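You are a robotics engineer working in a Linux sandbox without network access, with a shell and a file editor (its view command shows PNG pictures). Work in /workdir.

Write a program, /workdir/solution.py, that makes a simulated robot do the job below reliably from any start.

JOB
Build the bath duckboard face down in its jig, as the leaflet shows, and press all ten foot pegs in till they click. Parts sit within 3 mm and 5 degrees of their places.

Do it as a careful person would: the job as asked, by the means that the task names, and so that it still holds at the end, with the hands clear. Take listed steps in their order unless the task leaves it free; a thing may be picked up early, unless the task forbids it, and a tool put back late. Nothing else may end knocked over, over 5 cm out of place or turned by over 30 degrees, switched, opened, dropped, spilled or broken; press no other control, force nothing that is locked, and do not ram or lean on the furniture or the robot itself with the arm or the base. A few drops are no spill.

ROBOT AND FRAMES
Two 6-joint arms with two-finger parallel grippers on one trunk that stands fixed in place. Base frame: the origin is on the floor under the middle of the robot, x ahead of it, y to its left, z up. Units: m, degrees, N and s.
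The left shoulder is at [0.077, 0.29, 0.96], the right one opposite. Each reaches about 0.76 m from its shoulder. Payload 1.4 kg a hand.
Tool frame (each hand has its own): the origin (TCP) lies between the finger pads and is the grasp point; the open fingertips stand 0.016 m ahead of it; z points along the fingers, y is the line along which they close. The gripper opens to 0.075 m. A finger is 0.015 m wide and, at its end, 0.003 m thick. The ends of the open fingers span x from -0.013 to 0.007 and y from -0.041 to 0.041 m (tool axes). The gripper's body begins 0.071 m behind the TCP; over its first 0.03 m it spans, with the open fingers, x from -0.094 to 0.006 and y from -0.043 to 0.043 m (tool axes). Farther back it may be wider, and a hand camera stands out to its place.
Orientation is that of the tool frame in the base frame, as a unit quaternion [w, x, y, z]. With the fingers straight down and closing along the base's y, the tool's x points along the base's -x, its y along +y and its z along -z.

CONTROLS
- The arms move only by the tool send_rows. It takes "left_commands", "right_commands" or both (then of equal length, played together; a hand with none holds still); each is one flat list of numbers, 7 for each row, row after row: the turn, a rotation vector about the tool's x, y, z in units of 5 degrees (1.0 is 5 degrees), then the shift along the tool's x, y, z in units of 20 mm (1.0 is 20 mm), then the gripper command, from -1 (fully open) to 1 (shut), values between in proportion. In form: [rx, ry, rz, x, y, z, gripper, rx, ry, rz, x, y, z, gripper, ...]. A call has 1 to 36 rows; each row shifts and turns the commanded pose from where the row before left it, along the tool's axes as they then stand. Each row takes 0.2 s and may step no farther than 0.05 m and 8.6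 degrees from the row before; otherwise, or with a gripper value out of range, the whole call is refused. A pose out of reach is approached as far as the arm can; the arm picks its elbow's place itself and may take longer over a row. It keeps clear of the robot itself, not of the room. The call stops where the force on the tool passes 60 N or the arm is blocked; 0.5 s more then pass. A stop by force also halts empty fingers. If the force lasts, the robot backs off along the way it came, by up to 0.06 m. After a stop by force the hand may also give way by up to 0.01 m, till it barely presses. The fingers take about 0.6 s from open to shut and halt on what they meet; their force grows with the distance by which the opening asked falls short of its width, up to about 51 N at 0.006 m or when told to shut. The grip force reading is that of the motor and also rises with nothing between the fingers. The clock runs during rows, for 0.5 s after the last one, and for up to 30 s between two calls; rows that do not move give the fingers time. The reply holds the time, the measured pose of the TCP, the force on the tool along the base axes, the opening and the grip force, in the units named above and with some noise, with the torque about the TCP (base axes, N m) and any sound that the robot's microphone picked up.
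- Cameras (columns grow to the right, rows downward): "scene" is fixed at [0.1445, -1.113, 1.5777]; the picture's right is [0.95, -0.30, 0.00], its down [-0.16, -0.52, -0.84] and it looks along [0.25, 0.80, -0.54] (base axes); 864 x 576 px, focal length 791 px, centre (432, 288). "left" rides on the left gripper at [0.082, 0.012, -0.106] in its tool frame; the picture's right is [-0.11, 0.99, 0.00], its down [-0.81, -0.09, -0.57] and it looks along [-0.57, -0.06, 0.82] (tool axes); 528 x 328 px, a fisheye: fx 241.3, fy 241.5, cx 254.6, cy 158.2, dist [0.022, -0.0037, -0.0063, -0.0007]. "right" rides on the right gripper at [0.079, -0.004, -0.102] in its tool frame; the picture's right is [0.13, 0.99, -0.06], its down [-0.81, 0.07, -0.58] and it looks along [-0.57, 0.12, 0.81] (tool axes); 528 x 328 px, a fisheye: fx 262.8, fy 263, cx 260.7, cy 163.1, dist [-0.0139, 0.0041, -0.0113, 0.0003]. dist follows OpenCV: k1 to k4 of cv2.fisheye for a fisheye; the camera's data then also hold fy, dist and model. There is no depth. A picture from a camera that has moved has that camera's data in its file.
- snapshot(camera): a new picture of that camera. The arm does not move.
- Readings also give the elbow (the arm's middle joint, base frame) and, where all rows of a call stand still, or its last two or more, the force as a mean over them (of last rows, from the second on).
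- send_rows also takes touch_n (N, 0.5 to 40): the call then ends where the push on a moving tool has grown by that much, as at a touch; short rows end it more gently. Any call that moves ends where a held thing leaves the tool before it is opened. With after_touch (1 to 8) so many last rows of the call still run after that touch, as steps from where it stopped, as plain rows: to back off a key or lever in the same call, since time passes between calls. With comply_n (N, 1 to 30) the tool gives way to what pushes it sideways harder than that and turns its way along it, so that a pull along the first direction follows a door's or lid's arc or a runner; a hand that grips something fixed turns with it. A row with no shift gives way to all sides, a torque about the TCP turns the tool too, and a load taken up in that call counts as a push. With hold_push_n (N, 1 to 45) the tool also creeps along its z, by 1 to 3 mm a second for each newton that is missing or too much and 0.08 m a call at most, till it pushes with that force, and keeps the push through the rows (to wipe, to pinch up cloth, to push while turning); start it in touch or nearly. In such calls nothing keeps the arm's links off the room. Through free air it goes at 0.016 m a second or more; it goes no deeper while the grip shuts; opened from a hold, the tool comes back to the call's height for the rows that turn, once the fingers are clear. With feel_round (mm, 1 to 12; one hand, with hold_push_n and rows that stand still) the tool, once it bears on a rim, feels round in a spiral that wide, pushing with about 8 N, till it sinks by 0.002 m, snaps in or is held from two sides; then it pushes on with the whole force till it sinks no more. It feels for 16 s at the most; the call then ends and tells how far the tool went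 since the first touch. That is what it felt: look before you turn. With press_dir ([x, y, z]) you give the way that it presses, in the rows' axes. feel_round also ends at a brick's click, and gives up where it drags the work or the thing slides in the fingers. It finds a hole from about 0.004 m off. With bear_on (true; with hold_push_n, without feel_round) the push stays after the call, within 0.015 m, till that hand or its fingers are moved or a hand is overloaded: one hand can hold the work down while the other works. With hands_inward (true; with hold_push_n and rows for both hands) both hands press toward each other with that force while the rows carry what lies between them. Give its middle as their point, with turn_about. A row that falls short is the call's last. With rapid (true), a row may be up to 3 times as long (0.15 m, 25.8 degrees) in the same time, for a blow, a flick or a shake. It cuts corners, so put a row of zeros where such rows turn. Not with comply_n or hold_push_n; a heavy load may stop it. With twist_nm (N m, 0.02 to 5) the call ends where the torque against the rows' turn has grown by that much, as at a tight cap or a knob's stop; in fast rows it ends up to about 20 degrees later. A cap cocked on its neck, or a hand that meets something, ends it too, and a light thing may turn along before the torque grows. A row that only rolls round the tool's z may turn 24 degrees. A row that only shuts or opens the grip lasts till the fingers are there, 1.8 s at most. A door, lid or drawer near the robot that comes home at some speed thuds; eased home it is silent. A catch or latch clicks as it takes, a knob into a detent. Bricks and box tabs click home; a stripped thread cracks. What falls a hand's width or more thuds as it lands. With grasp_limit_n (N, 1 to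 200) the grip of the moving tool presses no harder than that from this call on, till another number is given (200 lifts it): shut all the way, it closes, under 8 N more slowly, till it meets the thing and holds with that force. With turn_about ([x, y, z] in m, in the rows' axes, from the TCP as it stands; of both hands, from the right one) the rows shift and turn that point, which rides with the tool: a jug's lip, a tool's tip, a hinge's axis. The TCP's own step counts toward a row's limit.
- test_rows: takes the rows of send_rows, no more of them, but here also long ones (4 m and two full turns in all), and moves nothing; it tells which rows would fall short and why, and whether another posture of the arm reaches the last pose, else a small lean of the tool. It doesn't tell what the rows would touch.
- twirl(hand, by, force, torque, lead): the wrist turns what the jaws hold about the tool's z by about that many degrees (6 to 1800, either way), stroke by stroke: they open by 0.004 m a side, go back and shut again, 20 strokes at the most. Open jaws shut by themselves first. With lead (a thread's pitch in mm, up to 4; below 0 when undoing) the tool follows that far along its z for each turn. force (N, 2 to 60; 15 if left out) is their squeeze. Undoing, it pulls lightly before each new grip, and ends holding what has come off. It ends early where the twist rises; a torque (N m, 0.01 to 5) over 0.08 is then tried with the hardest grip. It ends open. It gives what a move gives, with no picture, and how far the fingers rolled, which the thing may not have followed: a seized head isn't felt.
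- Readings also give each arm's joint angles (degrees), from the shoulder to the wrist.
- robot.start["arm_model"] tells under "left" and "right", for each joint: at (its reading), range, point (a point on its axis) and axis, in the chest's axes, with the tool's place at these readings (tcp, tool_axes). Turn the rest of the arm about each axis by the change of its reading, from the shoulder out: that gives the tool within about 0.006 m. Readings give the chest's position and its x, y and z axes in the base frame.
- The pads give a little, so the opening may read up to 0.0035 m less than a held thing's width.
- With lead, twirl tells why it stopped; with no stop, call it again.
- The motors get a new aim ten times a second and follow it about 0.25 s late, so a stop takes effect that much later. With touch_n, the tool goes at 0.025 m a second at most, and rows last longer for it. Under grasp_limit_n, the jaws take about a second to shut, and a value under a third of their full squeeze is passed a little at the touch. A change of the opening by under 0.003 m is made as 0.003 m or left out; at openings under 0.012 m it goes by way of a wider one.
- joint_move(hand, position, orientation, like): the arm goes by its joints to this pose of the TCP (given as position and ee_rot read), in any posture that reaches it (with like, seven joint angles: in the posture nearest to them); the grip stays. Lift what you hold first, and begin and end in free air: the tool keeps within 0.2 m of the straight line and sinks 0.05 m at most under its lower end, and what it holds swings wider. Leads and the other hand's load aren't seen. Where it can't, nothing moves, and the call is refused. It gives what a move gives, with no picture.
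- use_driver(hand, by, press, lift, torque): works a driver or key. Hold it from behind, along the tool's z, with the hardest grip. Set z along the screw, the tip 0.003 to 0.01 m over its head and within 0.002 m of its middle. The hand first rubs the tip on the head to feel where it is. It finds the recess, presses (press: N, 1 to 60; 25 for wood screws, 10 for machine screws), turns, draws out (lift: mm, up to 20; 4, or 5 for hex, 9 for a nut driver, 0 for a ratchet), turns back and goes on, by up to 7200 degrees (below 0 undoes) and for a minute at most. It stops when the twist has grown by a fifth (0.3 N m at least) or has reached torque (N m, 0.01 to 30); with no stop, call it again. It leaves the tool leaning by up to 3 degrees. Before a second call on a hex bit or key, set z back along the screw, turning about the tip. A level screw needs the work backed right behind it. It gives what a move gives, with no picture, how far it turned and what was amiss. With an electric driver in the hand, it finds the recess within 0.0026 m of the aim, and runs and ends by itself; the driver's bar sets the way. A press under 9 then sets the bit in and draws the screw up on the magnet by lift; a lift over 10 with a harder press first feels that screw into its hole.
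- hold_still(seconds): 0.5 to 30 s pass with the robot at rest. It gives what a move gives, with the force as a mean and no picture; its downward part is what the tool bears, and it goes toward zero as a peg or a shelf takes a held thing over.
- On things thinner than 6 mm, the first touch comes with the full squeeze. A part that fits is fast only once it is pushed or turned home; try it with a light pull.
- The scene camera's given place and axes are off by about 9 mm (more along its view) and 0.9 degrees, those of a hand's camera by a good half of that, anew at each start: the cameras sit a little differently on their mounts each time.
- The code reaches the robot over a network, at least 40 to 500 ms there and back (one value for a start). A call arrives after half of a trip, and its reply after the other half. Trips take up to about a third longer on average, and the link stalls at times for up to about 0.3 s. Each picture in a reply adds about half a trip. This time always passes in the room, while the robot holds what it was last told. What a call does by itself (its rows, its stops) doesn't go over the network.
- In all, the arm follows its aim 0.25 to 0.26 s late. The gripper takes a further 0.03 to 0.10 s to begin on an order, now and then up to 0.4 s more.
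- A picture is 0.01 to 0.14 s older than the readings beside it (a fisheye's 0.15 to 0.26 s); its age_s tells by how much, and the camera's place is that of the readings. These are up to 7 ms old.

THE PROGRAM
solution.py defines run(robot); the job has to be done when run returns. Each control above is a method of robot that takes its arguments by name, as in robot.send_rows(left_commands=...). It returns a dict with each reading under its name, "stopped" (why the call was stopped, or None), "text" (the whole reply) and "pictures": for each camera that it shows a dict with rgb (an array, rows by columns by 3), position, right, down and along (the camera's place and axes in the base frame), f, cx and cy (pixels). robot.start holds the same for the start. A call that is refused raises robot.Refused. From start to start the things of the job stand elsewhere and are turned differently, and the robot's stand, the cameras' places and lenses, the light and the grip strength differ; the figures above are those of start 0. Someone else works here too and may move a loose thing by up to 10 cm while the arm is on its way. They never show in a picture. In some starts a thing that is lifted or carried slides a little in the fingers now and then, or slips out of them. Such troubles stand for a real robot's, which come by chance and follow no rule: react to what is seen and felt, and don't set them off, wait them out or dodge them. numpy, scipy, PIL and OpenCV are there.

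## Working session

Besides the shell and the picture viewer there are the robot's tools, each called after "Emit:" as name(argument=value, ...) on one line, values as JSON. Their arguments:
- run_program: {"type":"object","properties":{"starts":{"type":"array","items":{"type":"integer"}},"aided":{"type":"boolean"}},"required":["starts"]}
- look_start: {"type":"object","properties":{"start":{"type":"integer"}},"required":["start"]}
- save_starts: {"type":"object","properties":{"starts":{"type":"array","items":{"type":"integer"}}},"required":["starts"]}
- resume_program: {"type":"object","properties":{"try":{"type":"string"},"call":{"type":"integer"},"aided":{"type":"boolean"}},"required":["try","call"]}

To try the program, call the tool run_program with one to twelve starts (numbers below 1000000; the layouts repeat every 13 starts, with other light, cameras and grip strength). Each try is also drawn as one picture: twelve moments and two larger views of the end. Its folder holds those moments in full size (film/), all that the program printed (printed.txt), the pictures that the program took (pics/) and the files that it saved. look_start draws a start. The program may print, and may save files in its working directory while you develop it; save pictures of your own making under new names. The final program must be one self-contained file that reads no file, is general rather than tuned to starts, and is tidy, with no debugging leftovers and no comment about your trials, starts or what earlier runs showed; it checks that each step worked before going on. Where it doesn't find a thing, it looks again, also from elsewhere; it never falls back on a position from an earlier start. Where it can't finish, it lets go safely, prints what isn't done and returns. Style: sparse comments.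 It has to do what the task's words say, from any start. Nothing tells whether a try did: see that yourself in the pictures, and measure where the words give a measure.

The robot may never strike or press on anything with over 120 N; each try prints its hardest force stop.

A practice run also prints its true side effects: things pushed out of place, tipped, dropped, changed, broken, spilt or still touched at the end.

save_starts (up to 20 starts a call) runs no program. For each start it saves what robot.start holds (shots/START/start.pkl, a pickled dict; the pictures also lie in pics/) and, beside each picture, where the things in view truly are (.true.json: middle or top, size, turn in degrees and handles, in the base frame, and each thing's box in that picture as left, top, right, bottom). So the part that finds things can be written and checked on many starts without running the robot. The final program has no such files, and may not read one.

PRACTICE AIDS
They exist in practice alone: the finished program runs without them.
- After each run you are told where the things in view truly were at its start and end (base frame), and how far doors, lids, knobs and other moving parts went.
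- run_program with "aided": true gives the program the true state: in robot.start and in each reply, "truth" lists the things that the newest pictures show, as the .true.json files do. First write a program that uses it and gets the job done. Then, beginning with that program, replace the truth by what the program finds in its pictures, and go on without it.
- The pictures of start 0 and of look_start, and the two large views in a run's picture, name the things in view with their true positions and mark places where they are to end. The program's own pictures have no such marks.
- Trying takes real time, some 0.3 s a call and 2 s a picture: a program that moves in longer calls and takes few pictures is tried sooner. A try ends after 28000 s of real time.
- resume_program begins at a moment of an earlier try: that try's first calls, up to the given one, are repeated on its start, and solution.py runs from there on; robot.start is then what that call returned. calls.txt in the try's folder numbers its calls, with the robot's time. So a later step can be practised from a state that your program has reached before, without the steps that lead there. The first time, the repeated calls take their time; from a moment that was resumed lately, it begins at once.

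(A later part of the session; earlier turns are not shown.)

```bash
cd /workdir && cat src/job.py src/pegs.py src/x7.py src/debug.py
```

```text
Carry = collections.namedtuple("Carry", "cost grasp rest arm bar")
LEAD = np.array([0.03, 0.03, 0.03, 0.005, 0.005, 0.005])


def cost_of(plan):
    return plan[0]


class Builder(Bench):
    """Lays the slats and battens."""

    def bar_shape(self, kind):
        return drilled_shape(self.scale, *((SLAT, SLAT_HOLES) if kind == "slat" else (BATTEN, BATTEN_HOLES)))

    def seats(self, kind):
        s = self.scale
        if kind == "slat":
            return [self.jig.T @ shift(s * np.array([0, k * PITCH, SLAT[2]])) for k in range(-2, 3)]
        top = SLAT[2] + BATTEN[2] - NOTCH
        return [self.jig.T @ pose(about(2, np.pi / 2), s * np.array([k * SPAN, 0, top])) for k in (-1, 1)]

    def seated(self, kind):
        """The bar that lies in each seat, or None."""
        def sits(bar, seat):
            T = inv(seat) @ bar.T
            return norm(T[:2, 3]) < 0.003 and T[2, 3] + 0.1 * abs(T[2, 0]) < 0.0026 and abs(T[1, 0]) < 0.03
        return [next((bar for bar in self.all_of(kind) if sits(bar, seat)), None) for seat in self.seats(kind)]

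    def loose(self, kind):
        return [bar for bar in self.all_of(kind) if bar not in self.seated(kind)]

    def note_bars(self, view):
        for kind, span in (("batten", 4 * PITCH), ("slat", 2 * SPAN)):
            shape = self.bar_shape(kind)
            for height in (0.013,) if view.dist is None else (0.013, 0.035):
                for found in find_bars(view, shape, span * self.scale, self.level + height):
                    bar = Thing(kind, shape, found.T)
                    if view.dist is None and self.in_jig(bar):
                        bar.T[:3, 3] = view.on_level(bar.place, self.seats(kind)[0][2, 3] + 0.006)
                    known = any(norm((other.place - bar.place)[:2]) < 0.05 and abs((inv(other.T) @ bar.T)[1, 3]) < 0.016
                                and abs(other.T[:3, 0] @ bar.T[:3, 0]) > 0.98 for other in self.all_of("slat", "batten"))
                    if found.support > 0.75 and not known and bar.place[0] < 0.72:
                        note("found", kind, bar.place * 1000, yaw_of(bar.T) / DEG, found.support)
                        self.things.append(bar)

    def note_block(self, view):
        found = find_block(view.without(self.jig.lumps()), self.level, self.scale)
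        note("block", found.support, found.count, found.T[:3, 3] * 1000, yaw_of(found.T) / DEG)
        if found.support > 0.7 and found.count > 32:
            T = pose(about(2, wrap(yaw_of(found.T), np.pi)), view.on_level(found.T[:3, 3], self.level + BLOCK[2] * self.scale))
            self.block = Thing("block", drilled_shape(self.scale, BLOCK, []), T)
            self.things.append(self.block)

    def survey(self, kind):
        """Finds the loose bars anew, till one of this kind is among them."""
        stale = self.loose("slat") + self.loose("batten")
        self.things = [thing for thing in self.things if thing not in stale]
        for number, view in enumerate(self.views()):
            if not self.block:
                self.note_block(view)
            self.note_bars(view)
            if len(self.all_of(kind)) >= len(self.seats(kind)) or (number and self.loose(kind)):
                return
        raise Failure(f"no {kind} was found")

    def plan_carry(self, arm, bar, start, seat, rolls):
        """The best way from a pose to a seat: its cost, the tool in the bar's frame and the bar in the seat's."""
        _, half, height = bar.shape.boxes[0, 3:] * [1, 1, 2]
        flip, tilt, along, end, roll = choices([0, np.pi], np.arange(-25, 46, 5) * DEG, np.arange(-0.08, 0.081, 0.01),
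                                               [0, np.pi], np.array(rolls) * DEG)
        grasps = tips_at(tool_axes(flip, tilt), np.outer(along, [1, 0, 0]), -0.011, 0)
        rests = pose(about(0, roll) @ about(2, end), np.c_[0 * roll, -0.7 * height * np.sin(roll),
                                                           half * np.abs(np.sin(roll)) + height * (np.cos(roll) - 1)])
        takes, puts = start @ grasps, seat @ rests @ grasps
        costs = strain(arm, takes) + strain(arm, puts) + (along / 0.04) ** 2 + (tilt / (30 * DEG)) ** 2 + np.abs(roll) / (4 * DEG)
        best, cost = cheapest(costs, lambda some: crowding(self.gap(takes[some], 2 * half + 0.006, [bar], self.level - MAT - 0.002))
                              + crowding(self.gap(puts[some], 2 * half + 0.003, [bar], self.level - MAT - 0.002)))
        return (np.inf, None, None) if best is None else (cost, grasps[best], rests[best])

    def best_carry(self, bar, start, seat, rolls=range(-24, 25, 4)):
        return min((Carry(*self.plan_carry(arm, bar, start, seat, rolls), arm, bar) for arm in self.arms), key=cost_of)

    def lay_bys(self, bar):
        """Free places on the table between the arms."""
        poses = [pose(about(2, yaw * DEG), [x, y, self.level - MAT + 2 * bar.shape.boxes[0, 5]])
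                 for x, y, yaw in itertools.product((0.33, 0.28), (0.0, 0.1, -0.1), (90, 70, 110))]
        balls = np.c_[np.linspace(-0.12, 0.12, 13), np.zeros((13, 2)), np.full(13, 0.035)]
        return [T for T in poses if clearance(T, balls, [thing for thing in self.things if thing is not bar], 0) > 0][:3]

    def take_bar(self, arm, bar, grasp):
        width = 2 * bar.shape.boxes[0, 4]
        arm.opening = max(np.arange(0.018, 0.005, -0.002) + width,
                          key=lambda opening: min(self.gap(bar.T @ grasp, opening, [bar], 0), (opening - width) / 2))
        self.hover(arm, bar, lambda: bar.T @ grasp, [3, 1.5, 2, 5, 5, 4])
        arm.glide(shift(0.016 * UP) @ bar.T @ grasp, bar.T @ grasp)
        note("at grasp", six(inv(bar.T @ grasp) @ arm.T) * U6, "open", arm.opening * 1000)
        arm.grip(0)
        note("closed", arm.width * 1000, width * 1000)
        if not -0.005 < arm.width - width < 0.003:
            raise Failure("the fingers did not close on it")
        arm.held, arm.hold = bar, inv(arm.T) @ bar.T
        arm.rise(0.035)

    def set_down(self, arm, T):
        self.travel(arm, shift(0.035 * UP) @ T @ inv(arm.hold))
        arm.glide(shift(-0.002 * UP) @ T @ inv(arm.hold))
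        arm.held.T = T
        self.let_go(arm, 0.012)

    def seat_bar(self, arm, bar, index, rest):
        def goal(height):
            return shift(height * UP) @ self.seats(bar.kind)[index] @ rest

        def miss():
            self.belief.loosen_jig(0.0003)
            self.see_held(arm, [0.3, 1, 0.3, 1, 0.5, 1])
            note("miss", six(inv(goal(0)) @ bar.T) * U6)
            return six(inv(goal(0)) @ bar.T)

        self.travel(arm, goal(0.03) @ inv(arm.hold))
        self.see_held(arm, [1.5, 3, 1.5, 2, 2, 2])
        for _ in range(3):
            for _ in range(3):
                arm.settle(goal(0.011) @ inv(arm.hold))
                error = miss()
                if norm((bar.T - goal(0))[:2, 3]) + 0.1 * abs(error[2]) < 0.002:
                    break
            lead = np.zeros(6)
            for number in range(5):
                arm.glide(goal(-0.005) @ nudge(lead) @ inv(arm.hold), pace=0.002, push=1.0 * (number > 0))
                error = miss()
                if (bar.T - goal(0))[2, 3] + 0.1 * abs(error[1]) < 0.002:
                    break
                lead = np.clip(0.6 * lead - 1.3 * error * [0, 0, 1, 1, 1, 0], -LEAD, LEAD)
            else:
                continue
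            break
        self.let_go(arm)
        self.refit(self.look(arm), bar, [4, 1, 1, 2, 2, 2])
        note("LEFT", six(inv(self.seats(bar.kind)[index]) @ bar.T @ pose(about(2, yaw_of(rest)), np.zeros(3))) * U6)

    def recover(self, arm):
        """Puts down what the hand still holds, and draws the hand back."""
        with contextlib.suppress(Failure):
            if arm.held and arm.width > 0.003:
                low = np.concatenate(Thing("load", arm.held.shape, arm.T @ arm.hold).lumps())[:, 2].min()
                arm.goal = arm.q
                arm.glide(shift(min(self.level - low, 0) * UP) @ arm.T, fade=False)
        with contextlib.suppress(Failure):
            self.let_go(arm, 0.012)

    def next_carry(self, kind):
        """The carry to do next, and its seat's number or else the pose of a lay-by."""
        seats, bars = self.seats(kind), self.loose(kind)
        empty = [k for k, bar in enumerate(self.seated(kind)) if not bar]
        index = max(empty, key=lambda k: seats[k][0, 3])
        astray = [bar for bar in bars if self.in_jig(bar)]
        if astray:
            bars = [max(astray, key=lambda bar: bar.place[2])]
            index = min(empty, key=lambda k: norm(seats[k][:3, 3] - bars[0].place))
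        options = [(self.best_carry(bar, bar.T, seats[index]), 0, index) for bar in bars]
        if min(carry.cost for carry, _, _ in options) > 4:
            options += [(self.best_carry(bar, bar.T, T, [0]), 3 + self.best_carry(bar, T, seats[index]).cost, T)
                        for bar in bars for T in self.lay_bys(bar)]
        carry, onward, goal = min(options, key=lambda option: option[0].cost + option[1])
        note("plan", kind, index, carry.arm.side, carry.cost, onward, *([] if carry.grasp is None else ["tilt", -np.arcsin(carry.grasp[2, 0]) / DEG, "along", carry.grasp[0, 3], "roll", np.arccos(carry.rest[2, 2]) / DEG]))
        if not np.isfinite(carry.cost + onward):
            raise Failure(f"no {kind} is within reach")
        return carry, goal

    def lay_all(self, kind):
        for _ in range(10 + 3 * len(self.seats(kind))):
            if all(self.seated(kind)):
                return
            if not self.loose(kind):
                self.survey(kind)
            (_, grasp, rest, arm, bar), goal = self.next_carry(kind)
            try:
                self.take_bar(arm, bar, grasp)
                if isinstance(goal, int):
                    self.seat_bar(arm, bar, goal, rest)
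                else:
                    self.set_down(arm, goal @ rest)
            except Failure as trouble:
                note("FAILED", trouble, arm.width * 1000)
                self.recover(arm)
                self.survey(kind)
        raise Failure(f"not every {kind} is seated")


TILTS = np.arange(-30, 51, 5) * DEG


class Pegger(Builder):
    """Brings the pegs to their holes and presses them home."""

    def sockets(self):
        return [(bar, hole * self.scale) for bar in self.seated("batten") for hole in BATTEN_HOLES]

    def note_pegs(self, view):
        shape = PegShape(self.scale)
        for found in find_pegs(view.without(self.jig.lumps()), shape, self.level, self.block.T):
            peg = Thing("peg", shape, found.T)
            if all(norm((peg.place - other.place)[:2]) > 0.012 for other in self.all_of("peg")):
                note("found peg", peg.place * 1000, peg.T[:3, 2], found.support, found.count)
                self.things.append(peg)

    def upright_grasps(self, arm, top, skip=()):
        """For each tilt, the cost and the axes of the best hand that holds an upright peg with its top here."""
        tilt, yaw = choices(TILTS, np.arange(-180, 180, 10) * DEG)
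        poses = tips_at(tool_axes(yaw, tilt), top, top[2] - 0.0075, 0)
        q = arm.motors(poses)
        costs = strain(arm, poses) + 0.1 * q[:, 4] ** 2 + 0.05 * q[:, 5] ** 2
        able = np.isfinite(costs)
        costs[able] += crowding(self.gap(poses[able], 0.03, skip), 0.002)
        best = costs.reshape(len(TILTS), -1).argmin(1) + np.arange(len(TILTS)) * 36
        return costs[best], poses[best, :3, :3]

    def grasped(self, arm, peg):
        local = inv(arm.T) @ peg.T
        angle = np.arctan2(local[0, 2], local[2, 2])
        arm.held, arm.hold = peg, pose(about(1, angle), local[:3, 3] * [1, 0, 1])

    def take_upright(self, arm, peg, R):
        def grasp(height=0.0):
            return tips_at(R, apply(peg.T, [0, 0, -0.004]), peg.place[2] - 0.0075 + height, 0)
        arm.opening = 0.033
        self.hover(arm, peg, grasp, [2, 2, 0.1, 4, 4, 1])
        arm.glide(grasp(0.014), grasp())
        self.refit(self.look(arm), peg, [1, 1, 0.1, 1, 1, 0.5])
        note("at grasp", six(inv(grasp(0)) @ arm.T) * U6)
        arm.grip(0)
        note("closed", arm.width * 1000)
        self.grasped(arm, peg)
        arm.rise(0.045, 0.004)

    def insert(self, arm, owner, hole, R):
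        peg, length = arm.held, PEG_L * self.scale

        def over(height):
            return pose(R, apply(owner.T, hole) + height * UP - R @ apply(arm.hold, -length * UP))

        def miss():
            return apply(peg.T, -length * UP) - apply(owner.T, hole)

        def look(spread):
            view = self.see_held(arm, spread)
            self.refit(view, owner, [0.3, 0.2, 0.3, 1, 1, 0.3])

        self.travel(arm, over(0.025))
        look([1.5, 3, 0.1, 1, 0.7, 1])
        for _ in range(3):
            arm.settle(over(0.004))
            look([0.3, 0.5, 0.1, 0.3, 0.3, 0.3])
            note("hover", miss() * 1000, peg.T[:2, 2] / DEG)
            if norm(miss()[:2]) < 0.001:
                break
        arm.glide(over(-0.016), pace=0.002)
        look([1, 2, 0.1, 0.5, 0.5, 0.5])
        note("down", miss() * 1000, peg.T[:2, 2] / DEG)
        for force in (5, 10, 20, 30, 40):
            arm.send([arm.goal + arm.load(-force * k * UP, PADS) for k in (0.7, 0.85, 1, 1, 1)])
            look([1, 2, 0.1, 0.5, 0.5, 1])
            note("push", force, miss() * 1000, peg.T[:2, 2] / DEG, arm.reply[arm.side + "_force"])
        arm.send([arm.goal + arm.load(-force * k * UP, PADS) for k in (0.7, 0.4, 0.2, 0.05, 0.05)])
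        arm.grip(0.03)
        arm.held = None
        arm.rise(0.04)
def run(robot):
    job = Pegger(robot)
    job.seek_jig()
    for arm in job.arms:
        job.calibrate(arm)
    note("scale", job.scale * 100, job.level * 1000, job.jig.place * 1000)
    checkpoint(job, "calibrated")
    for kind in ("slat", "batten"):
        job.lay_all(kind)
        checkpoint(job, kind)
    arm = job.arms[1]
    job.note_pegs(job.look_at(arm, apply(job.block.T, [-0.03, 0, 0]), 0.26))
    for k in np.argsort([norm(apply(o.T, h) - BASES['right']) for o, h in job.sockets()])[[0, 3, 6]]:
        owner, hole = job.sockets()[k]
        peg = [p for p in job.all_of("peg") if p.T[2, 2] > .9 and not job.in_jig(p)][0]
        c1, R1 = job.upright_grasps(arm, peg.place, [peg]); c2, R2 = job.upright_grasps(arm, apply(owner.T, hole + HEAD_H * UP))
        best = (c1 + c2 + (TILTS / .6) ** 2).argmin(); note('tilt', TILTS[best] / DEG, c1[best], c2[best])
        job.take_upright(arm, peg, R1[best])
        job.insert(arm, owner, hole, R2[best])
    for arm in job.arms:
        job.park(arm)


import pickle, time, traceback, os
U6 = np.array([1 / DEG] * 3 + [1e3] * 3)
KEPT, CALLS, PENDING = [], [0], []
def fmt(x):
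    if isinstance(x, (float, np.floating)): return f'{x:.2f}'
    if isinstance(x, (np.ndarray, list, tuple)): return '[' + ' '.join(f'{v:.1f}' if abs(v) >= 1 else f'{v:.2f}' for v in np.ravel(x)) + ']'
    return str(x)
NOTES = open('notes.txt', 'w') if 'runs' in os.getcwd() or not os.path.exists('dev.py') else None
def note(*a):
    print(f'c{CALLS[0]} p{len(KEPT) + len(PENDING) - 1}', *map(fmt, a), file=NOTES, flush=True)
def flush():
    for bench, view in PENDING:
        v = copy.copy(view); v.rgb = np.uint8(v.rgb + .5); v.usable = np.packbits(v.usable > .5)
        KEPT.append((v, [(t.kind, t.T.copy()) for t in bench.things if t.kind != 'furniture'], bench.scale, bench.level, {a.side: (a.T, a.width) for a in bench.arms}))
    PENDING.clear()
def keep(bench, view):
    flush(); PENDING.append((bench, view))
class Spy:
    def __init__(s, robot): s.r = robot; s.start = robot.start; s.Refused = robot.Refused
    def __getattr__(s, name):
        def call(**kw):
            flush(); CALLS[0] += 1
            reply = getattr(s.r, name)(**kw)
            for line in reply.get('text', '').split('\n'):
                if name != 'snapshot' and not line.startswith(('clock', 'left', 'right', 'chest')): note('SAID', line)
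            return reply
        return call
def checkpoint(bench, name):
    robot = bench.robot; bench.robot = None
    for a in bench.arms: a.robot = None
    pickle.dump(flat(bench), open(f'{name}.pkl', 'wb')); note('CHECKPOINT', name)
    bench.robot = robot
    for a in bench.arms: a.robot = robot
def flat(x, seen=None):
    seen = {} if seen is None else seen
    if id(x) in seen: return seen[id(x)]
    if type(x).__name__ in globals() and hasattr(x, '__dict__'):
        d = seen[id(x)] = {'__class__': type(x).__name__}; d.update({k: flat(v, seen) for k, v in vars(x).items()}); return d
    if isinstance(x, dict): return {k: flat(v, seen) for k, v in x.items()}
    if isinstance(x, (list, tuple)): return [flat(v, seen) for v in x]
    return x
def unflat(x, seen=None):
    seen = {} if seen is None else seen
    if id(x) in seen: return seen[id(x)]
    if isinstance(x, dict) and '__class__' in x:
        o = seen[id(x)] = object.__new__(globals()[x['__class__']]); vars(o).update({k: unflat(v, seen) for k, v in x.items() if k != '__class__'}); return o
    if isinstance(x, dict): return {k: unflat(v, seen) for k, v in x.items()}
    if isinstance(x, list): return [unflat(v, seen) for v in x]
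    return x
def restore(robot, path):
    bench = unflat(pickle.load(open(path, 'rb'))); bench.robot = robot
    for a in bench.arms: a.robot = robot
    return bench
def run(robot, inner=globals().get('run')):
    t0 = time.time(); c0 = time.process_time()
    try: inner(Spy(robot))
    except Exception: note(traceback.format_exc()); print(traceback.format_exc()[-500:])
    finally:
        flush(); pickle.dump(flat(KEPT), open('kept.pkl', 'wb')); note('real', time.time() - t0, 'cpu', time.process_time() - c0)
```

```bash
cd /workdir && cat src/fit.py src/find.py; cat dev.py show.py n.sh build.sh
```

```text
Fit = collections.namedtuple("Fit", "T step information support count")


def trace(view, shape, T, others=()):
    """The edge samples that a view should show: points, pixels, outward normals and kinds."""
    eye = view.T[:3, 3]
    point, tangent, outward, kind = shape.outline(apply(inv(T), eye))
    uv, ahead, beside = view.project(apply(T, np.stack([point, point + 1e-4 * tangent, point + 1e-4 * outward])))
    normal = unit(ahead - uv + 1e-12)[:, ::-1] * [1, -1]
    normal *= np.sign((normal * (beside - uv)).sum(1))[:, None]
    keep = sample(view.usable, uv) > 0.99
    for other in others:
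        if keep.any():
            back = inv(other.T)
            keep[keep] = ~other.shape.hides(apply(back, eye), apply(back @ T, point[keep]), 0.0005)
    return point[keep], uv[keep], normal[keep], kind[keep]


def edge_offsets(view, uv, normal, kind, reach):
    """How far along each normal the picture has an edge of that kind, and whether it has one."""
    steps = np.arange(-reach - 1, reach + 1.01, 0.5)
    line = uv[:, None] + normal[:, None] * steps[:, None]
    profile = sample(view.rgb, line)
    slope, steps = profile[:, 2:] - profile[:, :-2], steps[2:-2]
    slope = np.where(kind[:, None] == ANY, np.sqrt((slope ** 2).mean(2)), kind[:, None] * slope.mean(2))
    before, here, after = slope[:, :-2], slope[:, 1:-1], slope[:, 2:]
    peak = (here >= after) & (here > before) & (here > 3.5) & (sample(view.usable, line[:, 2:-2]) > 0.5)
    best = np.arange(len(uv)), (peak * here * np.exp(-(steps / reach) ** 2)).argmax(1)
    curve = np.minimum(before[best] - 2 * here[best] + after[best], -1e-6)
    return (steps[best[1]] + 0.25 * (before[best] - after[best]) / curve) * peak[best], peak[best]


def covariance(spread):
    spread = np.asarray(spread, float)
    return spread if spread.ndim == 2 else np.diag((spread * ([DEG] * 3 + [0.001] * 3)) ** 2)


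def fit(view, shape, T, spread, others=(), reaches=(5, 4, 3, 2, 2), step=np.zeros(6)):
    """Moves a shape onto its edges in a view; spread is the doubt about T (degrees and mm, own axes)."""
    prior = inv(covariance(spread))
    for reach in reaches:
        point, uv, normal, kind = trace(view, shape, T @ nudge(step), others)
        if len(point) < 8:
            return Fit(T, np.zeros(6), np.zeros((6, 6)), 0.0, 0)
        offset, found = edge_offsets(view, uv, normal, kind, reach)
        turned = point @ rot(step[:3]).T
        moved = view.project(apply(T, turned + step[3:] + 1e-5 * np.eye(3)[:, None]))
        slope = ((moved - uv) * normal).sum(2).T / 1e-5
        J, change = np.c_[np.cross(turned, slope), slope], np.zeros(6)
        for width in (0.6, 0.4, 0.25, 0.25):
            weight = found / (1 + ((offset - J @ change) / (width * reach)) ** 2) ** 2 / 0.7 ** 2
            information = (J.T * weight) @ J
            change = np.linalg.solve(information + prior, (J.T * weight) @ offset - prior @ step)
        step = step + change
    agree = found & (np.abs(offset - J @ change) < 0.9)
    return Fit(T @ nudge(step), step, information, agree.mean(), int(agree.sum()))


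def search(view, shape, T, spread, others=(), count=1500):
    """Like fit, for a pose that may be many pixels off."""
    soft = cv2.GaussianBlur(np.log(view.rgb.mean(2) + 10), (0, 0), 1.8)
    slope = np.dstack([cv2.Sobel(soft, cv2.CV_32F, 1, 0), cv2.Sobel(soft, cv2.CV_32F, 0, 1)])
    slope *= (view.usable / (norm(slope, axis=2) + 0.4))[..., None]
    point, _, normal, kind = trace(view, shape, T, others)
    if len(point) < 8:
        return fit(view, shape, T, spread, others)
    rng = np.random.default_rng(0)
    some = rng.permutation(len(point))[:120]
    root = np.linalg.cholesky(covariance(spread))

    def scores(steps):
        moved = point[some] @ Rotation.from_rotvec(-steps[:, :3]).as_matrix() + steps[:, None, 3:]
        match = (sample(slope, view.project(apply(T, moved))) * normal[some]).sum(2)
        return np.where(kind[some] == ANY, np.abs(match), kind[some] * match).mean(1)

    steps = 1.2 * rng.normal(size=(count, 6)) @ root.T
    fits = [fit(view, shape, T, spread, others)]
    for step in steps[np.argsort(-scores(steps))[:4]]:
        for shrink in (0.3, 0.15):
            near = step + shrink * np.r_[np.zeros((1, 6)), rng.normal(size=(150, 6))] @ root.T
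            step = near[scores(near).argmax()]
        fits.append(fit(view, shape, T, spread, others, step=step))
    return max(fits, key=lambda found: found.count * found.support)


def from_above(view, z, cell):
    """The work area redrawn from above: its points, colours and where the view shows it."""
    points = np.stack(np.meshgrid(np.arange(0.15, 0.85, cell), np.arange(-0.65, 0.8, cell), [z], indexing="ij"), -1)[:, :, 0]
    uv = view.project(points)
    return points, sample(view.rgb, uv), sample(view.usable, uv) > 0.99


def peaks(score, size, floor):
    cells = np.argwhere((score == ndimage.maximum_filter(score, size)) & (score > floor))
    return tuple(cells[np.argsort(-score[tuple(cells.T)])].T)


def darkness(rgb, shown, size):
    """By what share each cell is darker than what lies round it."""
    grey = rgb[..., :2].mean(2) + 10
    ground = cv2.morphologyEx(grey, cv2.MORPH_CLOSE, cv2.getStructuringElement(cv2.MORPH_ELLIPSE, (size, size)))
    return (1 - grey / ground) * shown


def match_marks(view, z, dark, clear, period, keep=4):
    """Poses at which the dark points fall on dark marks and the clear points do not."""
    cell = 0.003
    points, rgb, shown = from_above(view, z, cell)
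    marks = cv2.GaussianBlur(np.minimum(darkness(rgb, shown, 9), 0.4), (0, 0), 0.8)
    found = []
    for yaw in np.arange(0, period, 2.5 * DEG):
        kernel = np.zeros((121, 121), np.float32)
        for spots, weight in ((dark, 1), (clear, -1)):
            np.add.at(kernel, tuple(np.int32(np.round(spots @ about(2, yaw).T / cell + 60)).T[:2]), weight / len(spots))
        score = cv2.filter2D(marks, -1, kernel, borderType=cv2.BORDER_CONSTANT)
        best = np.unravel_index(score.argmax(), score.shape)
        found.append((score[best], pose(about(2, yaw), points[best])))
    return [T for _, T in sorted(found, key=lambda entry: -entry[0])[:keep]]


def find_jig(view, level, scale):
    fits = []
    for size in (scale - 0.02, scale + 0.02):
        shape = jig_shape(size)
        grid = np.mgrid[-0.128:0.129:0.004, -0.112:0.113:0.004, 0.003:0.004].reshape(3, -1).T * size
        gap = (np.abs(grid[:, None] - shape.boxes[1:, :3]) - shape.boxes[1:, 3:]).max(2).min(1)
        for T in match_marks(view, level + PLATE * size, grid[gap < 0], grid[(gap > 0.005) & (gap < 0.03)], np.pi, 2):
            fits.append(search(view, shape, T, [1.5, 1.5, 2, 6, 6, 6], count=500))
    return max(fits, key=lambda found: found.count * found.support)


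def find_block(view, level, scale):
    shape, holes = drilled_shape(scale, BLOCK, []), BLOCK_HOLES * scale
    between = (holes[:, None] + 0.018 * np.array([heading(k * np.pi / 4) for k in range(8)])).reshape(-1, 3)
    fits = [search(view, shape, T @ shift([step, 0, 0]), [0.7, 0.7, 3, 5, 5, 4], count=300)
            for T in match_marks(view, level + BLOCK[2], holes, between, 2 * np.pi, 6) for step in (-0.046, 0, 0.046)]
    return max(fits, key=lambda found: found.count * found.support)


def dark_spots(view, z):
    """Where a view has small round marks that may be holes."""
    points, rgb, shown = from_above(view, z, 0.0015)
    grey = cv2.GaussianBlur(rgb[..., 0], (0, 0), 1.0) + 10
    ring = cv2.circle(np.zeros((13, 13), np.uint8), (6, 6), 5, 1)
    score = (1 - grey / cv2.erode(grey, ring)) * cv2.erode(np.uint8(shown), ring)
    return points[peaks(score, 7, 0.15)][:80]


def find_bars(view, shape, span, z):
    """Poses of all slats or battens in a view, from pairs of holes that lie span apart."""
    fits = []
    spots = dark_spots(view, z)
    for a, b in itertools.combinations(spots, 2):
        if abs(norm(b - a) / span - 1) < 0.07:
            T = pose(about(2, np.arctan2(*(b - a)[1::-1])), (a + b) / 2)
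            found = fit(view, shape, T, [3, 1.5, 1.5, 4, 4, 5], reaches=(3, 2, 2))
            if found.support > 0.6 and found.count > 0.4 * len(shape.rows):
                fits.append(found)
    kept = []
    for found in sorted(fits, key=lambda found: -found.count):
        axis = apply(found.T, np.linspace(-0.1, 0.1, 21)[:, None] * [1, 0, 0])
        if all(shape.distance(apply(inv(other.T), axis) * [1, 1, 0]).min() > 0.004 for other in kept):
            kept.append(found)
    return kept


def find_pegs(view, shape, level, block):
    """Poses of the pegs that stand in the block or lie about."""
    cell, fits = 0.0015, []
    points, rgb, shown = from_above(view, level + 0.031, cell)
    heads = cv2.erode(darkness(rgb, shown, 21), cv2.getStructuringElement(cv2.MORPH_ELLIPSE, (7, 7)))
    for point in points[peaks(cv2.GaussianBlur(heads, (0, 0), 2), 9, 0.12)]:
        if (np.abs(apply(inv(block), point)[:2]) < np.array(BLOCK[:2]) / 2 + 0.008).all():
            top = shift([*point[:2], level + 0.004 + PEG_L * shape.scale])
            fits.append(fit(view, shape, top, [2, 2, 0.1, 4, 4, 1], reaches=(4, 3, 2, 2)))
    points, rgb, shown = from_above(view, level + 0.006, cell)
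    blue, grey = (cv2.GaussianBlur(np.log(channel + 10), (0, 0), 0.8) for channel in (rgb[..., 2], rgb.mean(2)))
    shanks = cv2.morphologyEx(blue, cv2.MORPH_TOPHAT, np.ones((7, 7), np.uint8)) * shown
    cells = np.argwhere(shanks > 0.15)[:20000]
    score, yaws = np.zeros(shown.shape), np.zeros(shown.shape)
    for yaw in np.arange(36) * 10 * DEG:
        def at(image, spots):
            offsets = np.array(spots) * 0.001 * shape.scale / cell @ about(2, yaw)[:2, :2].T
            return sample(image, (cells + offsets[:, None])[..., ::-1])
        shank = at(blue, [(-6, 0), (0, 0), (6, 0)]).min(0)
        beside = np.sort(at(blue, [(-4, 7), (5, 7), (-4, -7), (5, -7), (16, 0)]), 0)[-2]
        head = at(grey, [(-16, 0), (-16, 4.5), (-16, -4.5), (-18, 0)]).max(0)
        ground = np.median(at(grey, [(-16, 14), (-16, -14), (-27, 0), (0, 11), (0, -11), (18, 0)]), 0)
        here = np.minimum(shank - beside, 1.5 * (ground - head))
        better = here > score[tuple(cells.T)]
        score[tuple(cells[better].T)], yaws[tuple(cells[better].T)] = here[better], yaw
    best = peaks(score, 9, 0.15)
    for point, yaw in list(zip(points[best], yaws[best]))[:20]:
        T = pose(about(2, yaw) @ about(1, -np.pi / 2), point - 0.021 * shape.scale * heading(yaw))
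        fits.append(fit(view, shape, T, [8, 3, 0.1, 4, 3, 3], reaches=(3, 2, 2)))
    kept = []
    for found in sorted(fits, key=lambda found: -found.count * found.support):
        head = apply(found.T, [0, 0, -0.005])
        if found.support > 0.7 and found.count > 22 and all(
                norm(view.project(head) - view.project(apply(other.T, [0, 0, -0.005]))) > 6 for other in kept):
            kept.append(found)
    return kept
import pickle,json,glob,sys,os
for f in [f for f in 'kin cam shapes fit find belief arm plan world job pegs debug'.split() if os.path.exists(f'/workdir/src/{f}.py')]:
    exec(open(f'/workdir/src/{f}.py').read())
from mont import mont
np.set_printoptions(precision=4,suppress=True,linewidth=170)
def truth(s):
    th={}
    for c in ['scene','left','right']:
        for t in json.load(open(f'/workdir/shots/{s}/pics/000_{c}.true.json'))['things']: th[(t['name'],tuple(t['centre']))]=t
    return list(th.values())
def start(s): return pickle.load(open(f'/workdir/shots/{s}/start.pkl','rb'))
def bgr(a): return np.ascontiguousarray(np.clip(a,0,255).astype(np.uint8)[...,::-1])
def tool0(st,side):
    m=st['arm_model'][side]
    return pose(Rotation.from_matrix(np.array(m['tool_axes']).T).as_matrix(), np.array(m['tcp']) + [0, 0, 0.96])
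def survey(s):
    d=pickle.load(open(f'/workdir/runs/007_start{s}/log.pkl','rb'))
    return d['start'],[e for e in d['log'] if e['kind']=='pic']

def qread(r,side):
    a=np.array(r[side+'_joint angles'])[[0,1,3,4,5,6]]; a[4]-=90
    q=a*DEG*([-1,1,1,1,1,-1] if side=='left' else [1,1,1,1,-1,1])
    T=forward(side,q);J=jacobian(side,q); w=r[side+'_ee_rot']
    e=np.r_[(r[side+'_position']-T[:3,3])/1e-4,rotvec(Rotation.from_quat(w[1:]+w[:1]).as_matrix()@T[:3,:3].T)/8e-4,np.zeros(6)]
    return q+np.linalg.lstsq(np.r_[J[:3]/1e-4,J[3:]/8e-4,np.eye(6)/6e-4],e,rcond=None)[0]
def draw(v,items,k=2,mask=False):
    im=cv2.resize(bgr(v.rgb*(0.6+0.4*v.usable[...,None]) if mask else v.rgb),None,fx=k,fy=k,interpolation=cv2.INTER_CUBIC)
    for S,T in items:
        for u in (trace(v,S,T)[1]+0.5)*k-0.5: cv2.circle(im,tuple(int(round(x*8)) for x in u),8,(0,0,255),-1,cv2.LINE_AA,3)
    return im
def jig_truth(th):
    j=[t for t in th if 'jig' in t['name']][0]; s=(j['size'][0]+j['size'][1])/0.51
    return pose(rot([0,0,j['yaw']*DEG]),j['centre'][:2]+[j['foot_top_z'][0]+0.010*s]),s
U6=np.array([1/DEG]*3+[1e3]*3)
def shape_of(kind,s):
    return {'jig':lambda:jig_shape(s),'slat':lambda:drilled_shape(s,SLAT,SLAT_HOLES),'batten':lambda:drilled_shape(s,BATTEN,BATTEN_HOLES),'block':lambda:drilled_shape(s,BLOCK,[]),'peg':lambda:PegShape(s)}[kind]()
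def rundir(r): return sorted(glob.glob(f'/workdir/runs/*_start{r}'))[-1] if '_' not in str(r) else f'/workdir/runs/{r}'
def kept(r):
    K=unflat(pickle.load(open(rundir(r)+'/kept.pkl','rb')))
    class L:
        def __len__(s): return len(K)
        def __getitem__(s,i):
            v=copy.copy(K[i][0]); v.usable=np.float32(np.unpackbits(v.usable)).reshape(v.rgb.shape[:2]); v.rgb=np.float32(v.rgb); return [v]+K[i][1:]
    return L()
# show.py START|RUNDIR cols zoom [c(rop)|r(aw)|-] pic numbers...
from dev import *
K=kept(sys.argv[1]); z=float(sys.argv[3]); o=sys.argv[4]; ims=[]
for a in sys.argv[5:]:
  for i in (range(int(a.split(':')[0]),min(len(K),int(a.split(':')[1])+1)) if ':' in a else [int(a)]):
    v,th,s=K[i][:3]; im=draw(v,[] if 'r' in o else [(shape_of(k,s),T) for k,T in th],z)
    if v.dist is None: im=cv2.resize(im,None,fx=.57,fy=.57,interpolation=cv2.INTER_AREA)
    if 'c' in o: im=im[int(80*z):int(240*z),int(165*z):int(355*z)]
    im=im.copy(); cv2.putText(im,str(i),(4,20),0,.7,(0,255,0),2); ims.append(im)
mont(ims,'v/a.png',int(sys.argv[2]))
#!/bin/bash
# n.sh START : notes of the latest run of that start
cat $(ls -d /workdir/runs/*_start$1 /workdir/runs/*_start$1_* 2>/dev/null | sort | tail -1)/notes.txt
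#!/bin/bash
# build.sh [extra]: development build (with notes); see final.sh for the clean one
cd /workdir; cat src/{kin,cam,shapes,fit,find,belief,arm,plan,world,job,pegs}.py $1 src/debug.py > solution.py; python -c "import ast;ast.parse(open('solution.py').read())"
```

Emit:
run_program(starts=[6,0,3,12])

```text
start 6: the program ran to its end; ended at 447 s after 172 calls; force stops 0; side effects: db foot2 is still touched; picture: runs/014_start6/film.png
truly, at the start (base frame, m): duckboard jig middle [0.512, 0.114, 0.753], turned -84.0 degrees; cypress slat middle [0.495, 0.279, 0.745], turned -180.0 degrees; cypress slat middle [0.517, 0.338, 0.745], turned 178.0 degrees; cypress slat middle [0.489, 0.402, 0.745], turned -180.0 degrees; cypress slat middle [0.498, 0.449, 0.745], turned 180.0 degrees; cypress slat middle [0.491, 0.502, 0.745], turned -178.0 degrees; notched batten middle [0.518, -0.056, 0.747], turned 92.0 degrees; notched batten middle [0.529, -0.097, 0.747], turned -85.0 degrees; foot peg middle [0.431, -0.163, 0.757], turned 97.0 degrees; foot peg middle [0.433, -0.207, 0.757], turned -81.0 degrees; foot peg middle [0.435, -0.251, 0.757], turned -88.0 degrees; foot peg middle [0.474, -0.162, 0.757], turned -51.0 degrees; foot peg middle [0.476, -0.205, 0.757], turned 176.0 degrees; foot peg middle [0.478, -0.249, 0.757], turned -88.0 degrees; foot peg middle [0.652, -0.142, 0.746], turned 171.0 degrees; foot peg middle [0.548, -0.33, 0.739], turned -29.0 degrees
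truly, at the end (base frame, m): duckboard jig middle [0.512, 0.114, 0.753], turned -84.0 degrees; cypress slat middle [0.59, 0.123, 0.754], turned -84.0 degrees; cypress slat middle [0.512, 0.114, 0.754], turned 96.0 degrees; cypress slat middle [0.551, 0.119, 0.754], turned 96.0 degrees; cypress slat middle [0.434, 0.105, 0.754], turned 96.0 degrees; cypress slat middle [0.473, 0.11, 0.754], turned 96.0 degrees; notched batten middle [0.519, 0.054, 0.766], turned 96.0 degrees; notched batten middle [0.506, 0.175, 0.765], turned -84.0 degrees; foot peg middle [0.431, -0.163, 0.757], turned 97.0 degrees; foot peg middle [0.433, -0.207, 0.757], turned -81.0 degrees; foot peg middle [0.444, 0.048, 0.789], turned 2.0 degrees; foot peg middle [0.474, -0.162, 0.757], turned -51.0 degrees; foot peg middle [0.476, -0.205, 0.757], turned 176.0 degrees; foot peg middle [0.478, -0.249, 0.757], turned -88.0 degrees; foot peg middle [0.652, -0.142, 0.746], turned 171.0 degrees; foot peg middle [0.548, -0.33, 0.739], turned -29.0 degrees
   ~~~~~^^^^^^^^^^^^
  File "solution.py", line 1304, in run
    job.insert(arm, owner, hole, R2[best])
    ~~~~~~~~~~^^^^^^^^^^^^^^^^^^^^^^^^^^^^
  File "solution.py", line 1280, in insert
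    look([1, 2, 0.1, 0.5, 0.5, 1])
    ~~~~^^^^^^^^^^^^^^^^^^^^^^^^^^
  File "solution.py", line 1264, in look
    view = self.see_held(arm, spread)
  File "solution.py", line 942, in see_held
    raise Failure("it is not in the hand as it should be")
<run_path>.Failure: it is not in the hand as it should be

start 0: the program ran to its end; ended at 570 s after 211 calls; force stops 0; side effects: db foot0 is still touched; picture: runs/014_start0/film.png
truly, at the start (base frame, m): duckboard jig middle [0.567, 0.061, 0.767], turned -85.0 degrees; cypress slat middle [0.37, 0.131, 0.751], turned -92.0 degrees; cypress slat middle [0.555, 0.273, 0.759], turned 180.0 degrees; cypress slat middle [0.533, 0.326, 0.759], turned 177.0 degrees; cypress slat middle [0.528, 0.405, 0.759], turned -180.0 degrees; cypress slat middle [0.534, 0.454, 0.759], turned -178.0 degrees; notched batten middle [0.54, -0.126, 0.761], turned 86.0 degrees; notched batten middle [0.46, -0.178, 0.761], turned -88.0 degrees; foot peg middle [0.464, -0.247, 0.772], turned -90.0 degrees; foot peg middle [0.466, -0.292, 0.772], turned 45.0 degrees; foot peg middle [0.467, -0.338, 0.772], turned -88.0 degrees; foot peg middle [0.509, -0.245, 0.772], turned 10.0 degrees; foot peg middle [0.51, -0.291, 0.772], turned -132.0 degrees; foot peg middle [0.512, -0.336, 0.772], turned 178.0 degrees; foot peg middle [0.664, -0.231, 0.76], turned 121.0 degrees; foot peg middle [0.629, -0.313, 0.76], turned -98.0 degrees
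truly, at the end (base frame, m): duckboard jig middle [0.567, 0.061, 0.767], turned -85.0 degrees; cypress slat middle [0.647, 0.068, 0.769], turned -85.0 degrees; cypress slat middle [0.566, 0.061, 0.769], turned 95.0 degrees; cypress slat middle [0.526, 0.057, 0.769], turned 95.0 degrees; cypress slat middle [0.485, 0.053, 0.769], turned 95.0 degrees; cypress slat middle [0.607, 0.064, 0.769], turned 95.0 degrees; notched batten middle [0.572, -0.002, 0.78], turned 95.0 degrees; notched batten middle [0.56, 0.124, 0.78], turned -85.0 degrees; foot peg middle [0.495, -0.009, 0.805], turned -171.0 degrees; foot peg middle [0.466, -0.292, 0.772], turned 45.0 degrees; foot peg middle [0.467, -0.338, 0.772], turned -88.0 degrees; foot peg middle [0.509, -0.245, 0.772], turned 10.0 degrees; foot peg middle [0.51, -0.291, 0.772], turned -132.0 degrees; foot peg middle [0.512, -0.336, 0.772], turned 178.0 degrees; foot peg middle [0.663, -0.232, 0.76], turned -152.0 degrees; foot peg middle [0.628, -0.313, 0.76], turned 176.0 degrees
~~~~^^^^^^^^^^^^
  File "solution.py", line 1304, in run
    job.insert(arm, owner, hole, R2[best])
    ~~~~~~~~~~^^^^^^^^^^^^^^^^^^^^^^^^^^^^
  File "solution.py", line 1276, in insert
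    look([1, 2, 0.1, 0.5, 0.5, 0.5])
    ~~~~^^^^^^^^^^^^^^^^^^^^^^^^^^^^
  File "solution.py", line 1264, in look
    view = self.see_held(arm, spread)
  File "solution.py", line 942, in see_held
    raise Failure("it is not in the hand as it should be")
<run_path>.Failure: it is not in the hand as it should be

start 3: the program ran to its end; ended at 173 s after 54 calls; force stops 0; side effects: none; picture: runs/014_start3/film.png
truly, at the start (base frame, m): duckboard jig middle [0.531, 0.046, 0.76], turned -89.0 degrees; cypress slat middle [0.541, 0.241, 0.752], turned 178.0 degrees; cypress slat middle [0.541, 0.295, 0.752], turned 175.0 degrees; cypress slat middle [0.554, 0.354, 0.752], turned 175.0 degrees; cypress slat middle [0.543, 0.417, 0.752], turned -7.0 degrees; cypress slat middle [0.551, 0.47, 0.752], turned 172.0 degrees; notched batten middle [0.514, -0.129, 0.754], turned 93.0 degrees; notched batten middle [0.483, -0.18, 0.754], turned -89.0 degrees; foot peg middle [0.398, -0.23, 0.764], turned 77.0 degrees; foot peg middle [0.394, -0.277, 0.764], turned -137.0 degrees; foot peg middle [0.391, -0.323, 0.764], turned -61.0 degrees; foot peg middle [0.444, -0.234, 0.764], turned -13.0 degrees; foot peg middle [0.44, -0.28, 0.764], turned -65.0 degrees; foot peg middle [0.436, -0.327, 0.764], turned -20.0 degrees; foot peg middle [0.585, -0.232, 0.753], turned 87.0 degrees; foot peg middle [0.505, -0.367, 0.753], turned -154.0 degrees
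truly, at the end (base frame, m): duckboard jig middle [0.532, 0.045, 0.76], turned -89.0 degrees; cypress slat middle [0.541, 0.241, 0.752], turned 178.0 degrees; cypress slat middle [0.541, 0.295, 0.752], turned 175.0 degrees; cypress slat middle [0.554, 0.354, 0.752], turned 175.0 degrees; cypress slat middle [0.615, 0.046, 0.761], turned -89.0 degrees; cypress slat middle [0.551, 0.47, 0.752], turned 172.0 degrees; notched batten middle [0.514, -0.129, 0.754], turned 93.0 degrees; notched batten middle [0.483, -0.18, 0.754], turned -89.0 degrees; foot peg middle [0.398, -0.23, 0.764], turned 77.0 degrees; foot peg middle [0.394, -0.277, 0.764], turned -137.0 degrees; foot peg middle [0.391, -0.323, 0.764], turned -61.0 degrees; foot peg middle [0.444, -0.234, 0.764], turned -13.0 degrees; foot peg middle [0.44, -0.28, 0.764], turned -65.0 degrees; foot peg middle [0.436, -0.327, 0.764], turned -20.0 degrees; foot peg middle [0.584, -0.232, 0.753], turned 177.0 degrees; foot peg middle [0.505, -0.366, 0.753], turned 117.0 degrees
cent call last):
  File "solution.py", line 1364, in run
    try: inner(Spy(robot))
         ~~~~~^^^^^^^^^^^^
  File "solution.py", line 1294, in run
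    job.lay_all(kind)
    ~~~~~~~~~~~^^^^^^
  File "solution.py", line 1194, in lay_all
    (_, grasp, rest, arm, bar), goal = self.next_carry(kind)
                                       ~~~~~~~~~~~~~~~^^^^^^
  File "solution.py", line 1185, in next_carry
    raise Failure(f"no {kind} is within reach")
<run_path>.Failure: no slat is within reach

start 12: the program ran to its end; ended at 602 s after 200 calls; force stops 0; side effects: db foot0 is still touched; picture: runs/014_start12/film.png
truly, at the start (base frame, m): duckboard jig middle [0.528, 0.011, 0.754], turned -102.0 degrees; cypress slat middle [0.567, 0.183, 0.746], turned 168.0 degrees; cypress slat middle [0.587, 0.256, 0.746], turned 167.0 degrees; cypress slat middle [0.59, 0.306, 0.746], turned 166.0 degrees; cypress slat middle [0.604, 0.361, 0.746], turned -9.0 degrees; cypress slat middle [0.618, 0.417, 0.746], turned 166.0 degrees; notched batten middle [0.472, -0.152, 0.748], turned 78.0 degrees; notched batten middle [0.459, -0.191, 0.748], turned 75.0 degrees; foot peg middle [0.363, -0.228, 0.758], turned 57.0 degrees; foot peg middle [0.353, -0.271, 0.758], turned 22.0 degrees; foot peg middle [0.342, -0.315, 0.758], turned -66.0 degrees; foot peg middle [0.406, -0.238, 0.758], turned 146.0 degrees; foot peg middle [0.395, -0.282, 0.758], turned -34.0 degrees; foot peg middle [0.385, -0.325, 0.758], turned -14.0 degrees; foot peg middle [0.411, -0.394, 0.74], turned -29.0 degrees; foot peg middle [0.451, -0.402, 0.74], turned -152.0 degrees
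truly, at the end (base frame, m): duckboard jig middle [0.528, 0.011, 0.754], turned -102.0 degrees; cypress slat middle [0.606, -0.005, 0.755], turned 78.0 degrees; cypress slat middle [0.45, 0.027, 0.755], turned 78.0 degrees; cypress slat middle [0.488, 0.019, 0.755], turned 78.0 degrees; cypress slat middle [0.567, 0.003, 0.755], turned -102.0 degrees; cypress slat middle [0.528, 0.01, 0.755], turned 78.0 degrees; notched batten middle [0.541, 0.071, 0.767], turned 78.0 degrees; notched batten middle [0.515, -0.05, 0.767], turned 78.0 degrees; foot peg middle [0.437, -0.034, 0.784], turned 77.0 degrees; foot peg middle [0.353, -0.271, 0.758], turned 22.0 degrees; foot peg middle [0.342, -0.315, 0.758], turned -66.0 degrees; foot peg middle [0.406, -0.238, 0.758], turned 146.0 degrees; foot peg middle [0.395, -0.282, 0.758], turned -34.0 degrees; foot peg middle [0.385, -0.325, 0.758], turned -14.0 degrees; foot peg middle [0.411, -0.394, 0.74], turned -29.0 degrees; foot peg middle [0.451, -0.402, 0.74], turned -152.0 degrees
~~~~^^^^^^^^^^^^
  File "solution.py", line 1304, in run
    job.insert(arm, owner, hole, R2[best])
    ~~~~~~~~~~^^^^^^^^^^^^^^^^^^^^^^^^^^^^
  File "solution.py", line 1276, in insert
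    look([1, 2, 0.1, 0.5, 0.5, 0.5])
    ~~~~^^^^^^^^^^^^^^^^^^^^^^^^^^^^
  File "solution.py", line 1264, in look
    view = self.see_held(arm, spread)
  File "solution.py", line 942, in see_held
    raise Failure("it is not in the hand as it should be")
<run_path>.Failure: it is not in the hand as it should be
```

```bash
cd /workdir && ./n.sh 6 | grep -v "  jig\|  refit" | sed -n '/CHECKPOINT slat/,$p' | cut -c1-150 | grep -v "^ " ; echo; ./n.sh 3 | grep -v "  jig\|  refit" | cut -c1-150 | grep -v "^ "
```

```text
c119 p43 CHECKPOINT slat
c119 p43 plan batten 1 left 1.22 0 tilt 25.00 along 0.01 roll 0.00
c122 p44 at grasp [0.23 -0.09 0.18 -1.8 -0.90 -3.4] open 38.46
c123 p44 closed 21.20 22.46
c128 p46 miss [-0.05 -0.02 -0.11 -0.74 1.1 12.1]
c130 p47 miss [0.08 0.01 -0.08 0.10 0.89 -0.59]
c133 p48 LEFT [-0.05 0.04 0.03 0.22 0.36 -0.47]
c133 p48 plan batten 0 left 1.69 0 tilt 35.00 along -0.03 roll 0.00
c136 p49 at grasp [-0.16 0.04 0.07 1.1 0.79 0.94] open 40.46
c137 p49 closed 21.60 22.46
c143 p51 miss [0.03 0.15 -0.45 -0.34 -1.6 11.9]
c145 p52 miss [-0.00 0.11 0.05 -0.08 1.3 11.1]
c147 p53 miss [-0.01 -0.26 0.20 0.51 -0.17 -0.12]
c150 p54 LEFT [-0.11 -0.04 -0.25 0.27 0.05 -0.17]
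c150 p54 CHECKPOINT batten
c153 p55 found peg [641.3 -160.0 746.5] [-0.15 -0.99 -0.03] 1.00 60
c153 p55 found peg [621.4 -208.8 746.5] [-0.84 -0.54 -0.03] 0.98 57
c153 p55 found peg [526.8 -325.2 745.1] [-0.87 0.49 -0.03] 0.93 54
c153 p55 found peg [604.4 -225.4 744.3] [0.98 0.19 0.02] 0.82 46
c153 p55 found peg [427.7 -254.4 775.7] [0.01 0.01 1.00] 1.00 36
c153 p55 found peg [466.1 -165.9 775.8] [0.00 -0.02 1.00] 1.00 36
c153 p55 found peg [468.2 -208.9 775.8] [-0.01 0.00 1.00] 1.00 36
c153 p55 found peg [423.8 -167.9 775.7] [0.02 -0.01 1.00] 1.00 36
c153 p55 found peg [425.8 -211.1 775.7] [0.02 0.00 1.00] 1.00 36
c153 p55 found peg [470.2 -252.7 776.0] [-0.01 0.01 1.00] 1.00 26
c153 p55 tilt 5.00 0.03 0.12
c158 p57 at grasp [0.05 0.08 -0.10 -0.70 0.16 -0.35]
c159 p57 closed 13.70
c164 p59 hover [0.07 0.91 4.1] [-0.76 0.23]
c166 p60 down [6.7 0.07 -1.4] [-9.9 6.0]
c168 p61 push 5 [6.5 0.56 -2.9] [-9.9 6.4] [2.3 2.5 9.9]
c170 p62 push 10 [6.3 0.79 -3.9] [-10.2 6.6] [-5.4 -5.3 12.6]
c172 p63 Traceback (most recent call last):
<run_path>.Failure: it is not in the hand as it should be

c172 p63 real 592.41 cpu 16.69

c13 p1 mount left [0.09 -0.01 -0.01 2.2 8.2 -7.2] [0.89 0.79 0.85 0.82]
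c25 p5 mount right [0.19 -0.03 0.03 2.2 6.2 -0.44] [0.86 0.83 0.85 0.89]
c25 p9 scale 99.16 741.63 [536.7 47.4 751.5]
c25 p9 CHECKPOINT calibrated
c28 p10 block 0.97 56 [469.9 -279.2 766.5] -4.36
c28 p10 found batten [520.8 -129.2 755.3] 3.87 1.00
c28 p10 found batten [490.4 -180.5 755.2] 1.61 1.00
c28 p10 found slat [552.7 471.8 757.4] -7.20 1.00
c28 p10 found slat [545.4 418.0 756.9] 173.24 1.00
c28 p10 found slat [557.2 355.2 756.2] -5.03 1.00
c28 p10 found slat [544.1 296.6 755.8] 175.66 1.00
c28 p10 found slat [545.0 242.8 755.5] 178.81 1.00
c28 p10 plan slat 4 left 5.48 0 tilt 40.00 along 0.02 roll 12.00
c31 p11 at grasp [-0.03 -0.21 -0.07 0.32 -0.06 0.81] open 45.74
c32 p11 closed 31.00 31.74
c37 p13 miss [0.65 -0.07 0.15 0.49 2.0 6.1]
c39 p14 miss [0.90 -0.20 -0.06 0.87 -0.75 5.4]
c41 p15 miss [-0.27 0.27 0.14 -0.25 -1.2 -1.1]
c44 p16 LEFT [12.3 -0.28 0.12 0.25 -0.68 2.2]
c44 p16 plan slat 4 left 7.46 0 tilt 40.00 along 0.02 roll 12.00
c49 p18 at grasp [0.89 -1.9 -0.14 -3.7 -10.0 -8.0] open 37.74
c50 p18 closed 0.00 31.74
c50 p18 FAILED the fingers did not close on it 0.00
c54 p19 found batten [520.1 -127.4 754.2] 4.03 1.00
c54 p19 found batten [489.8 -178.7 753.9] -178.34 1.00
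c54 p19 found slat [551.4 471.8 756.1] -7.14 1.00
c54 p19 found slat [556.1 355.4 754.9] -5.00 1.00
c54 p19 found slat [542.9 297.2 755.1] -4.34 1.00
c54 p19 found slat [543.9 243.3 754.1] 178.90 1.00
c54 p19 found slat [617.2 54.2 770.2] -88.93 0.98
c54 p19 plan slat 4 left inf 0
c54 p19 Traceback (most recent call last):
<run_path>.Failure: no slat is within reach

c54 p19 real 179.53 cpu 12.22
```

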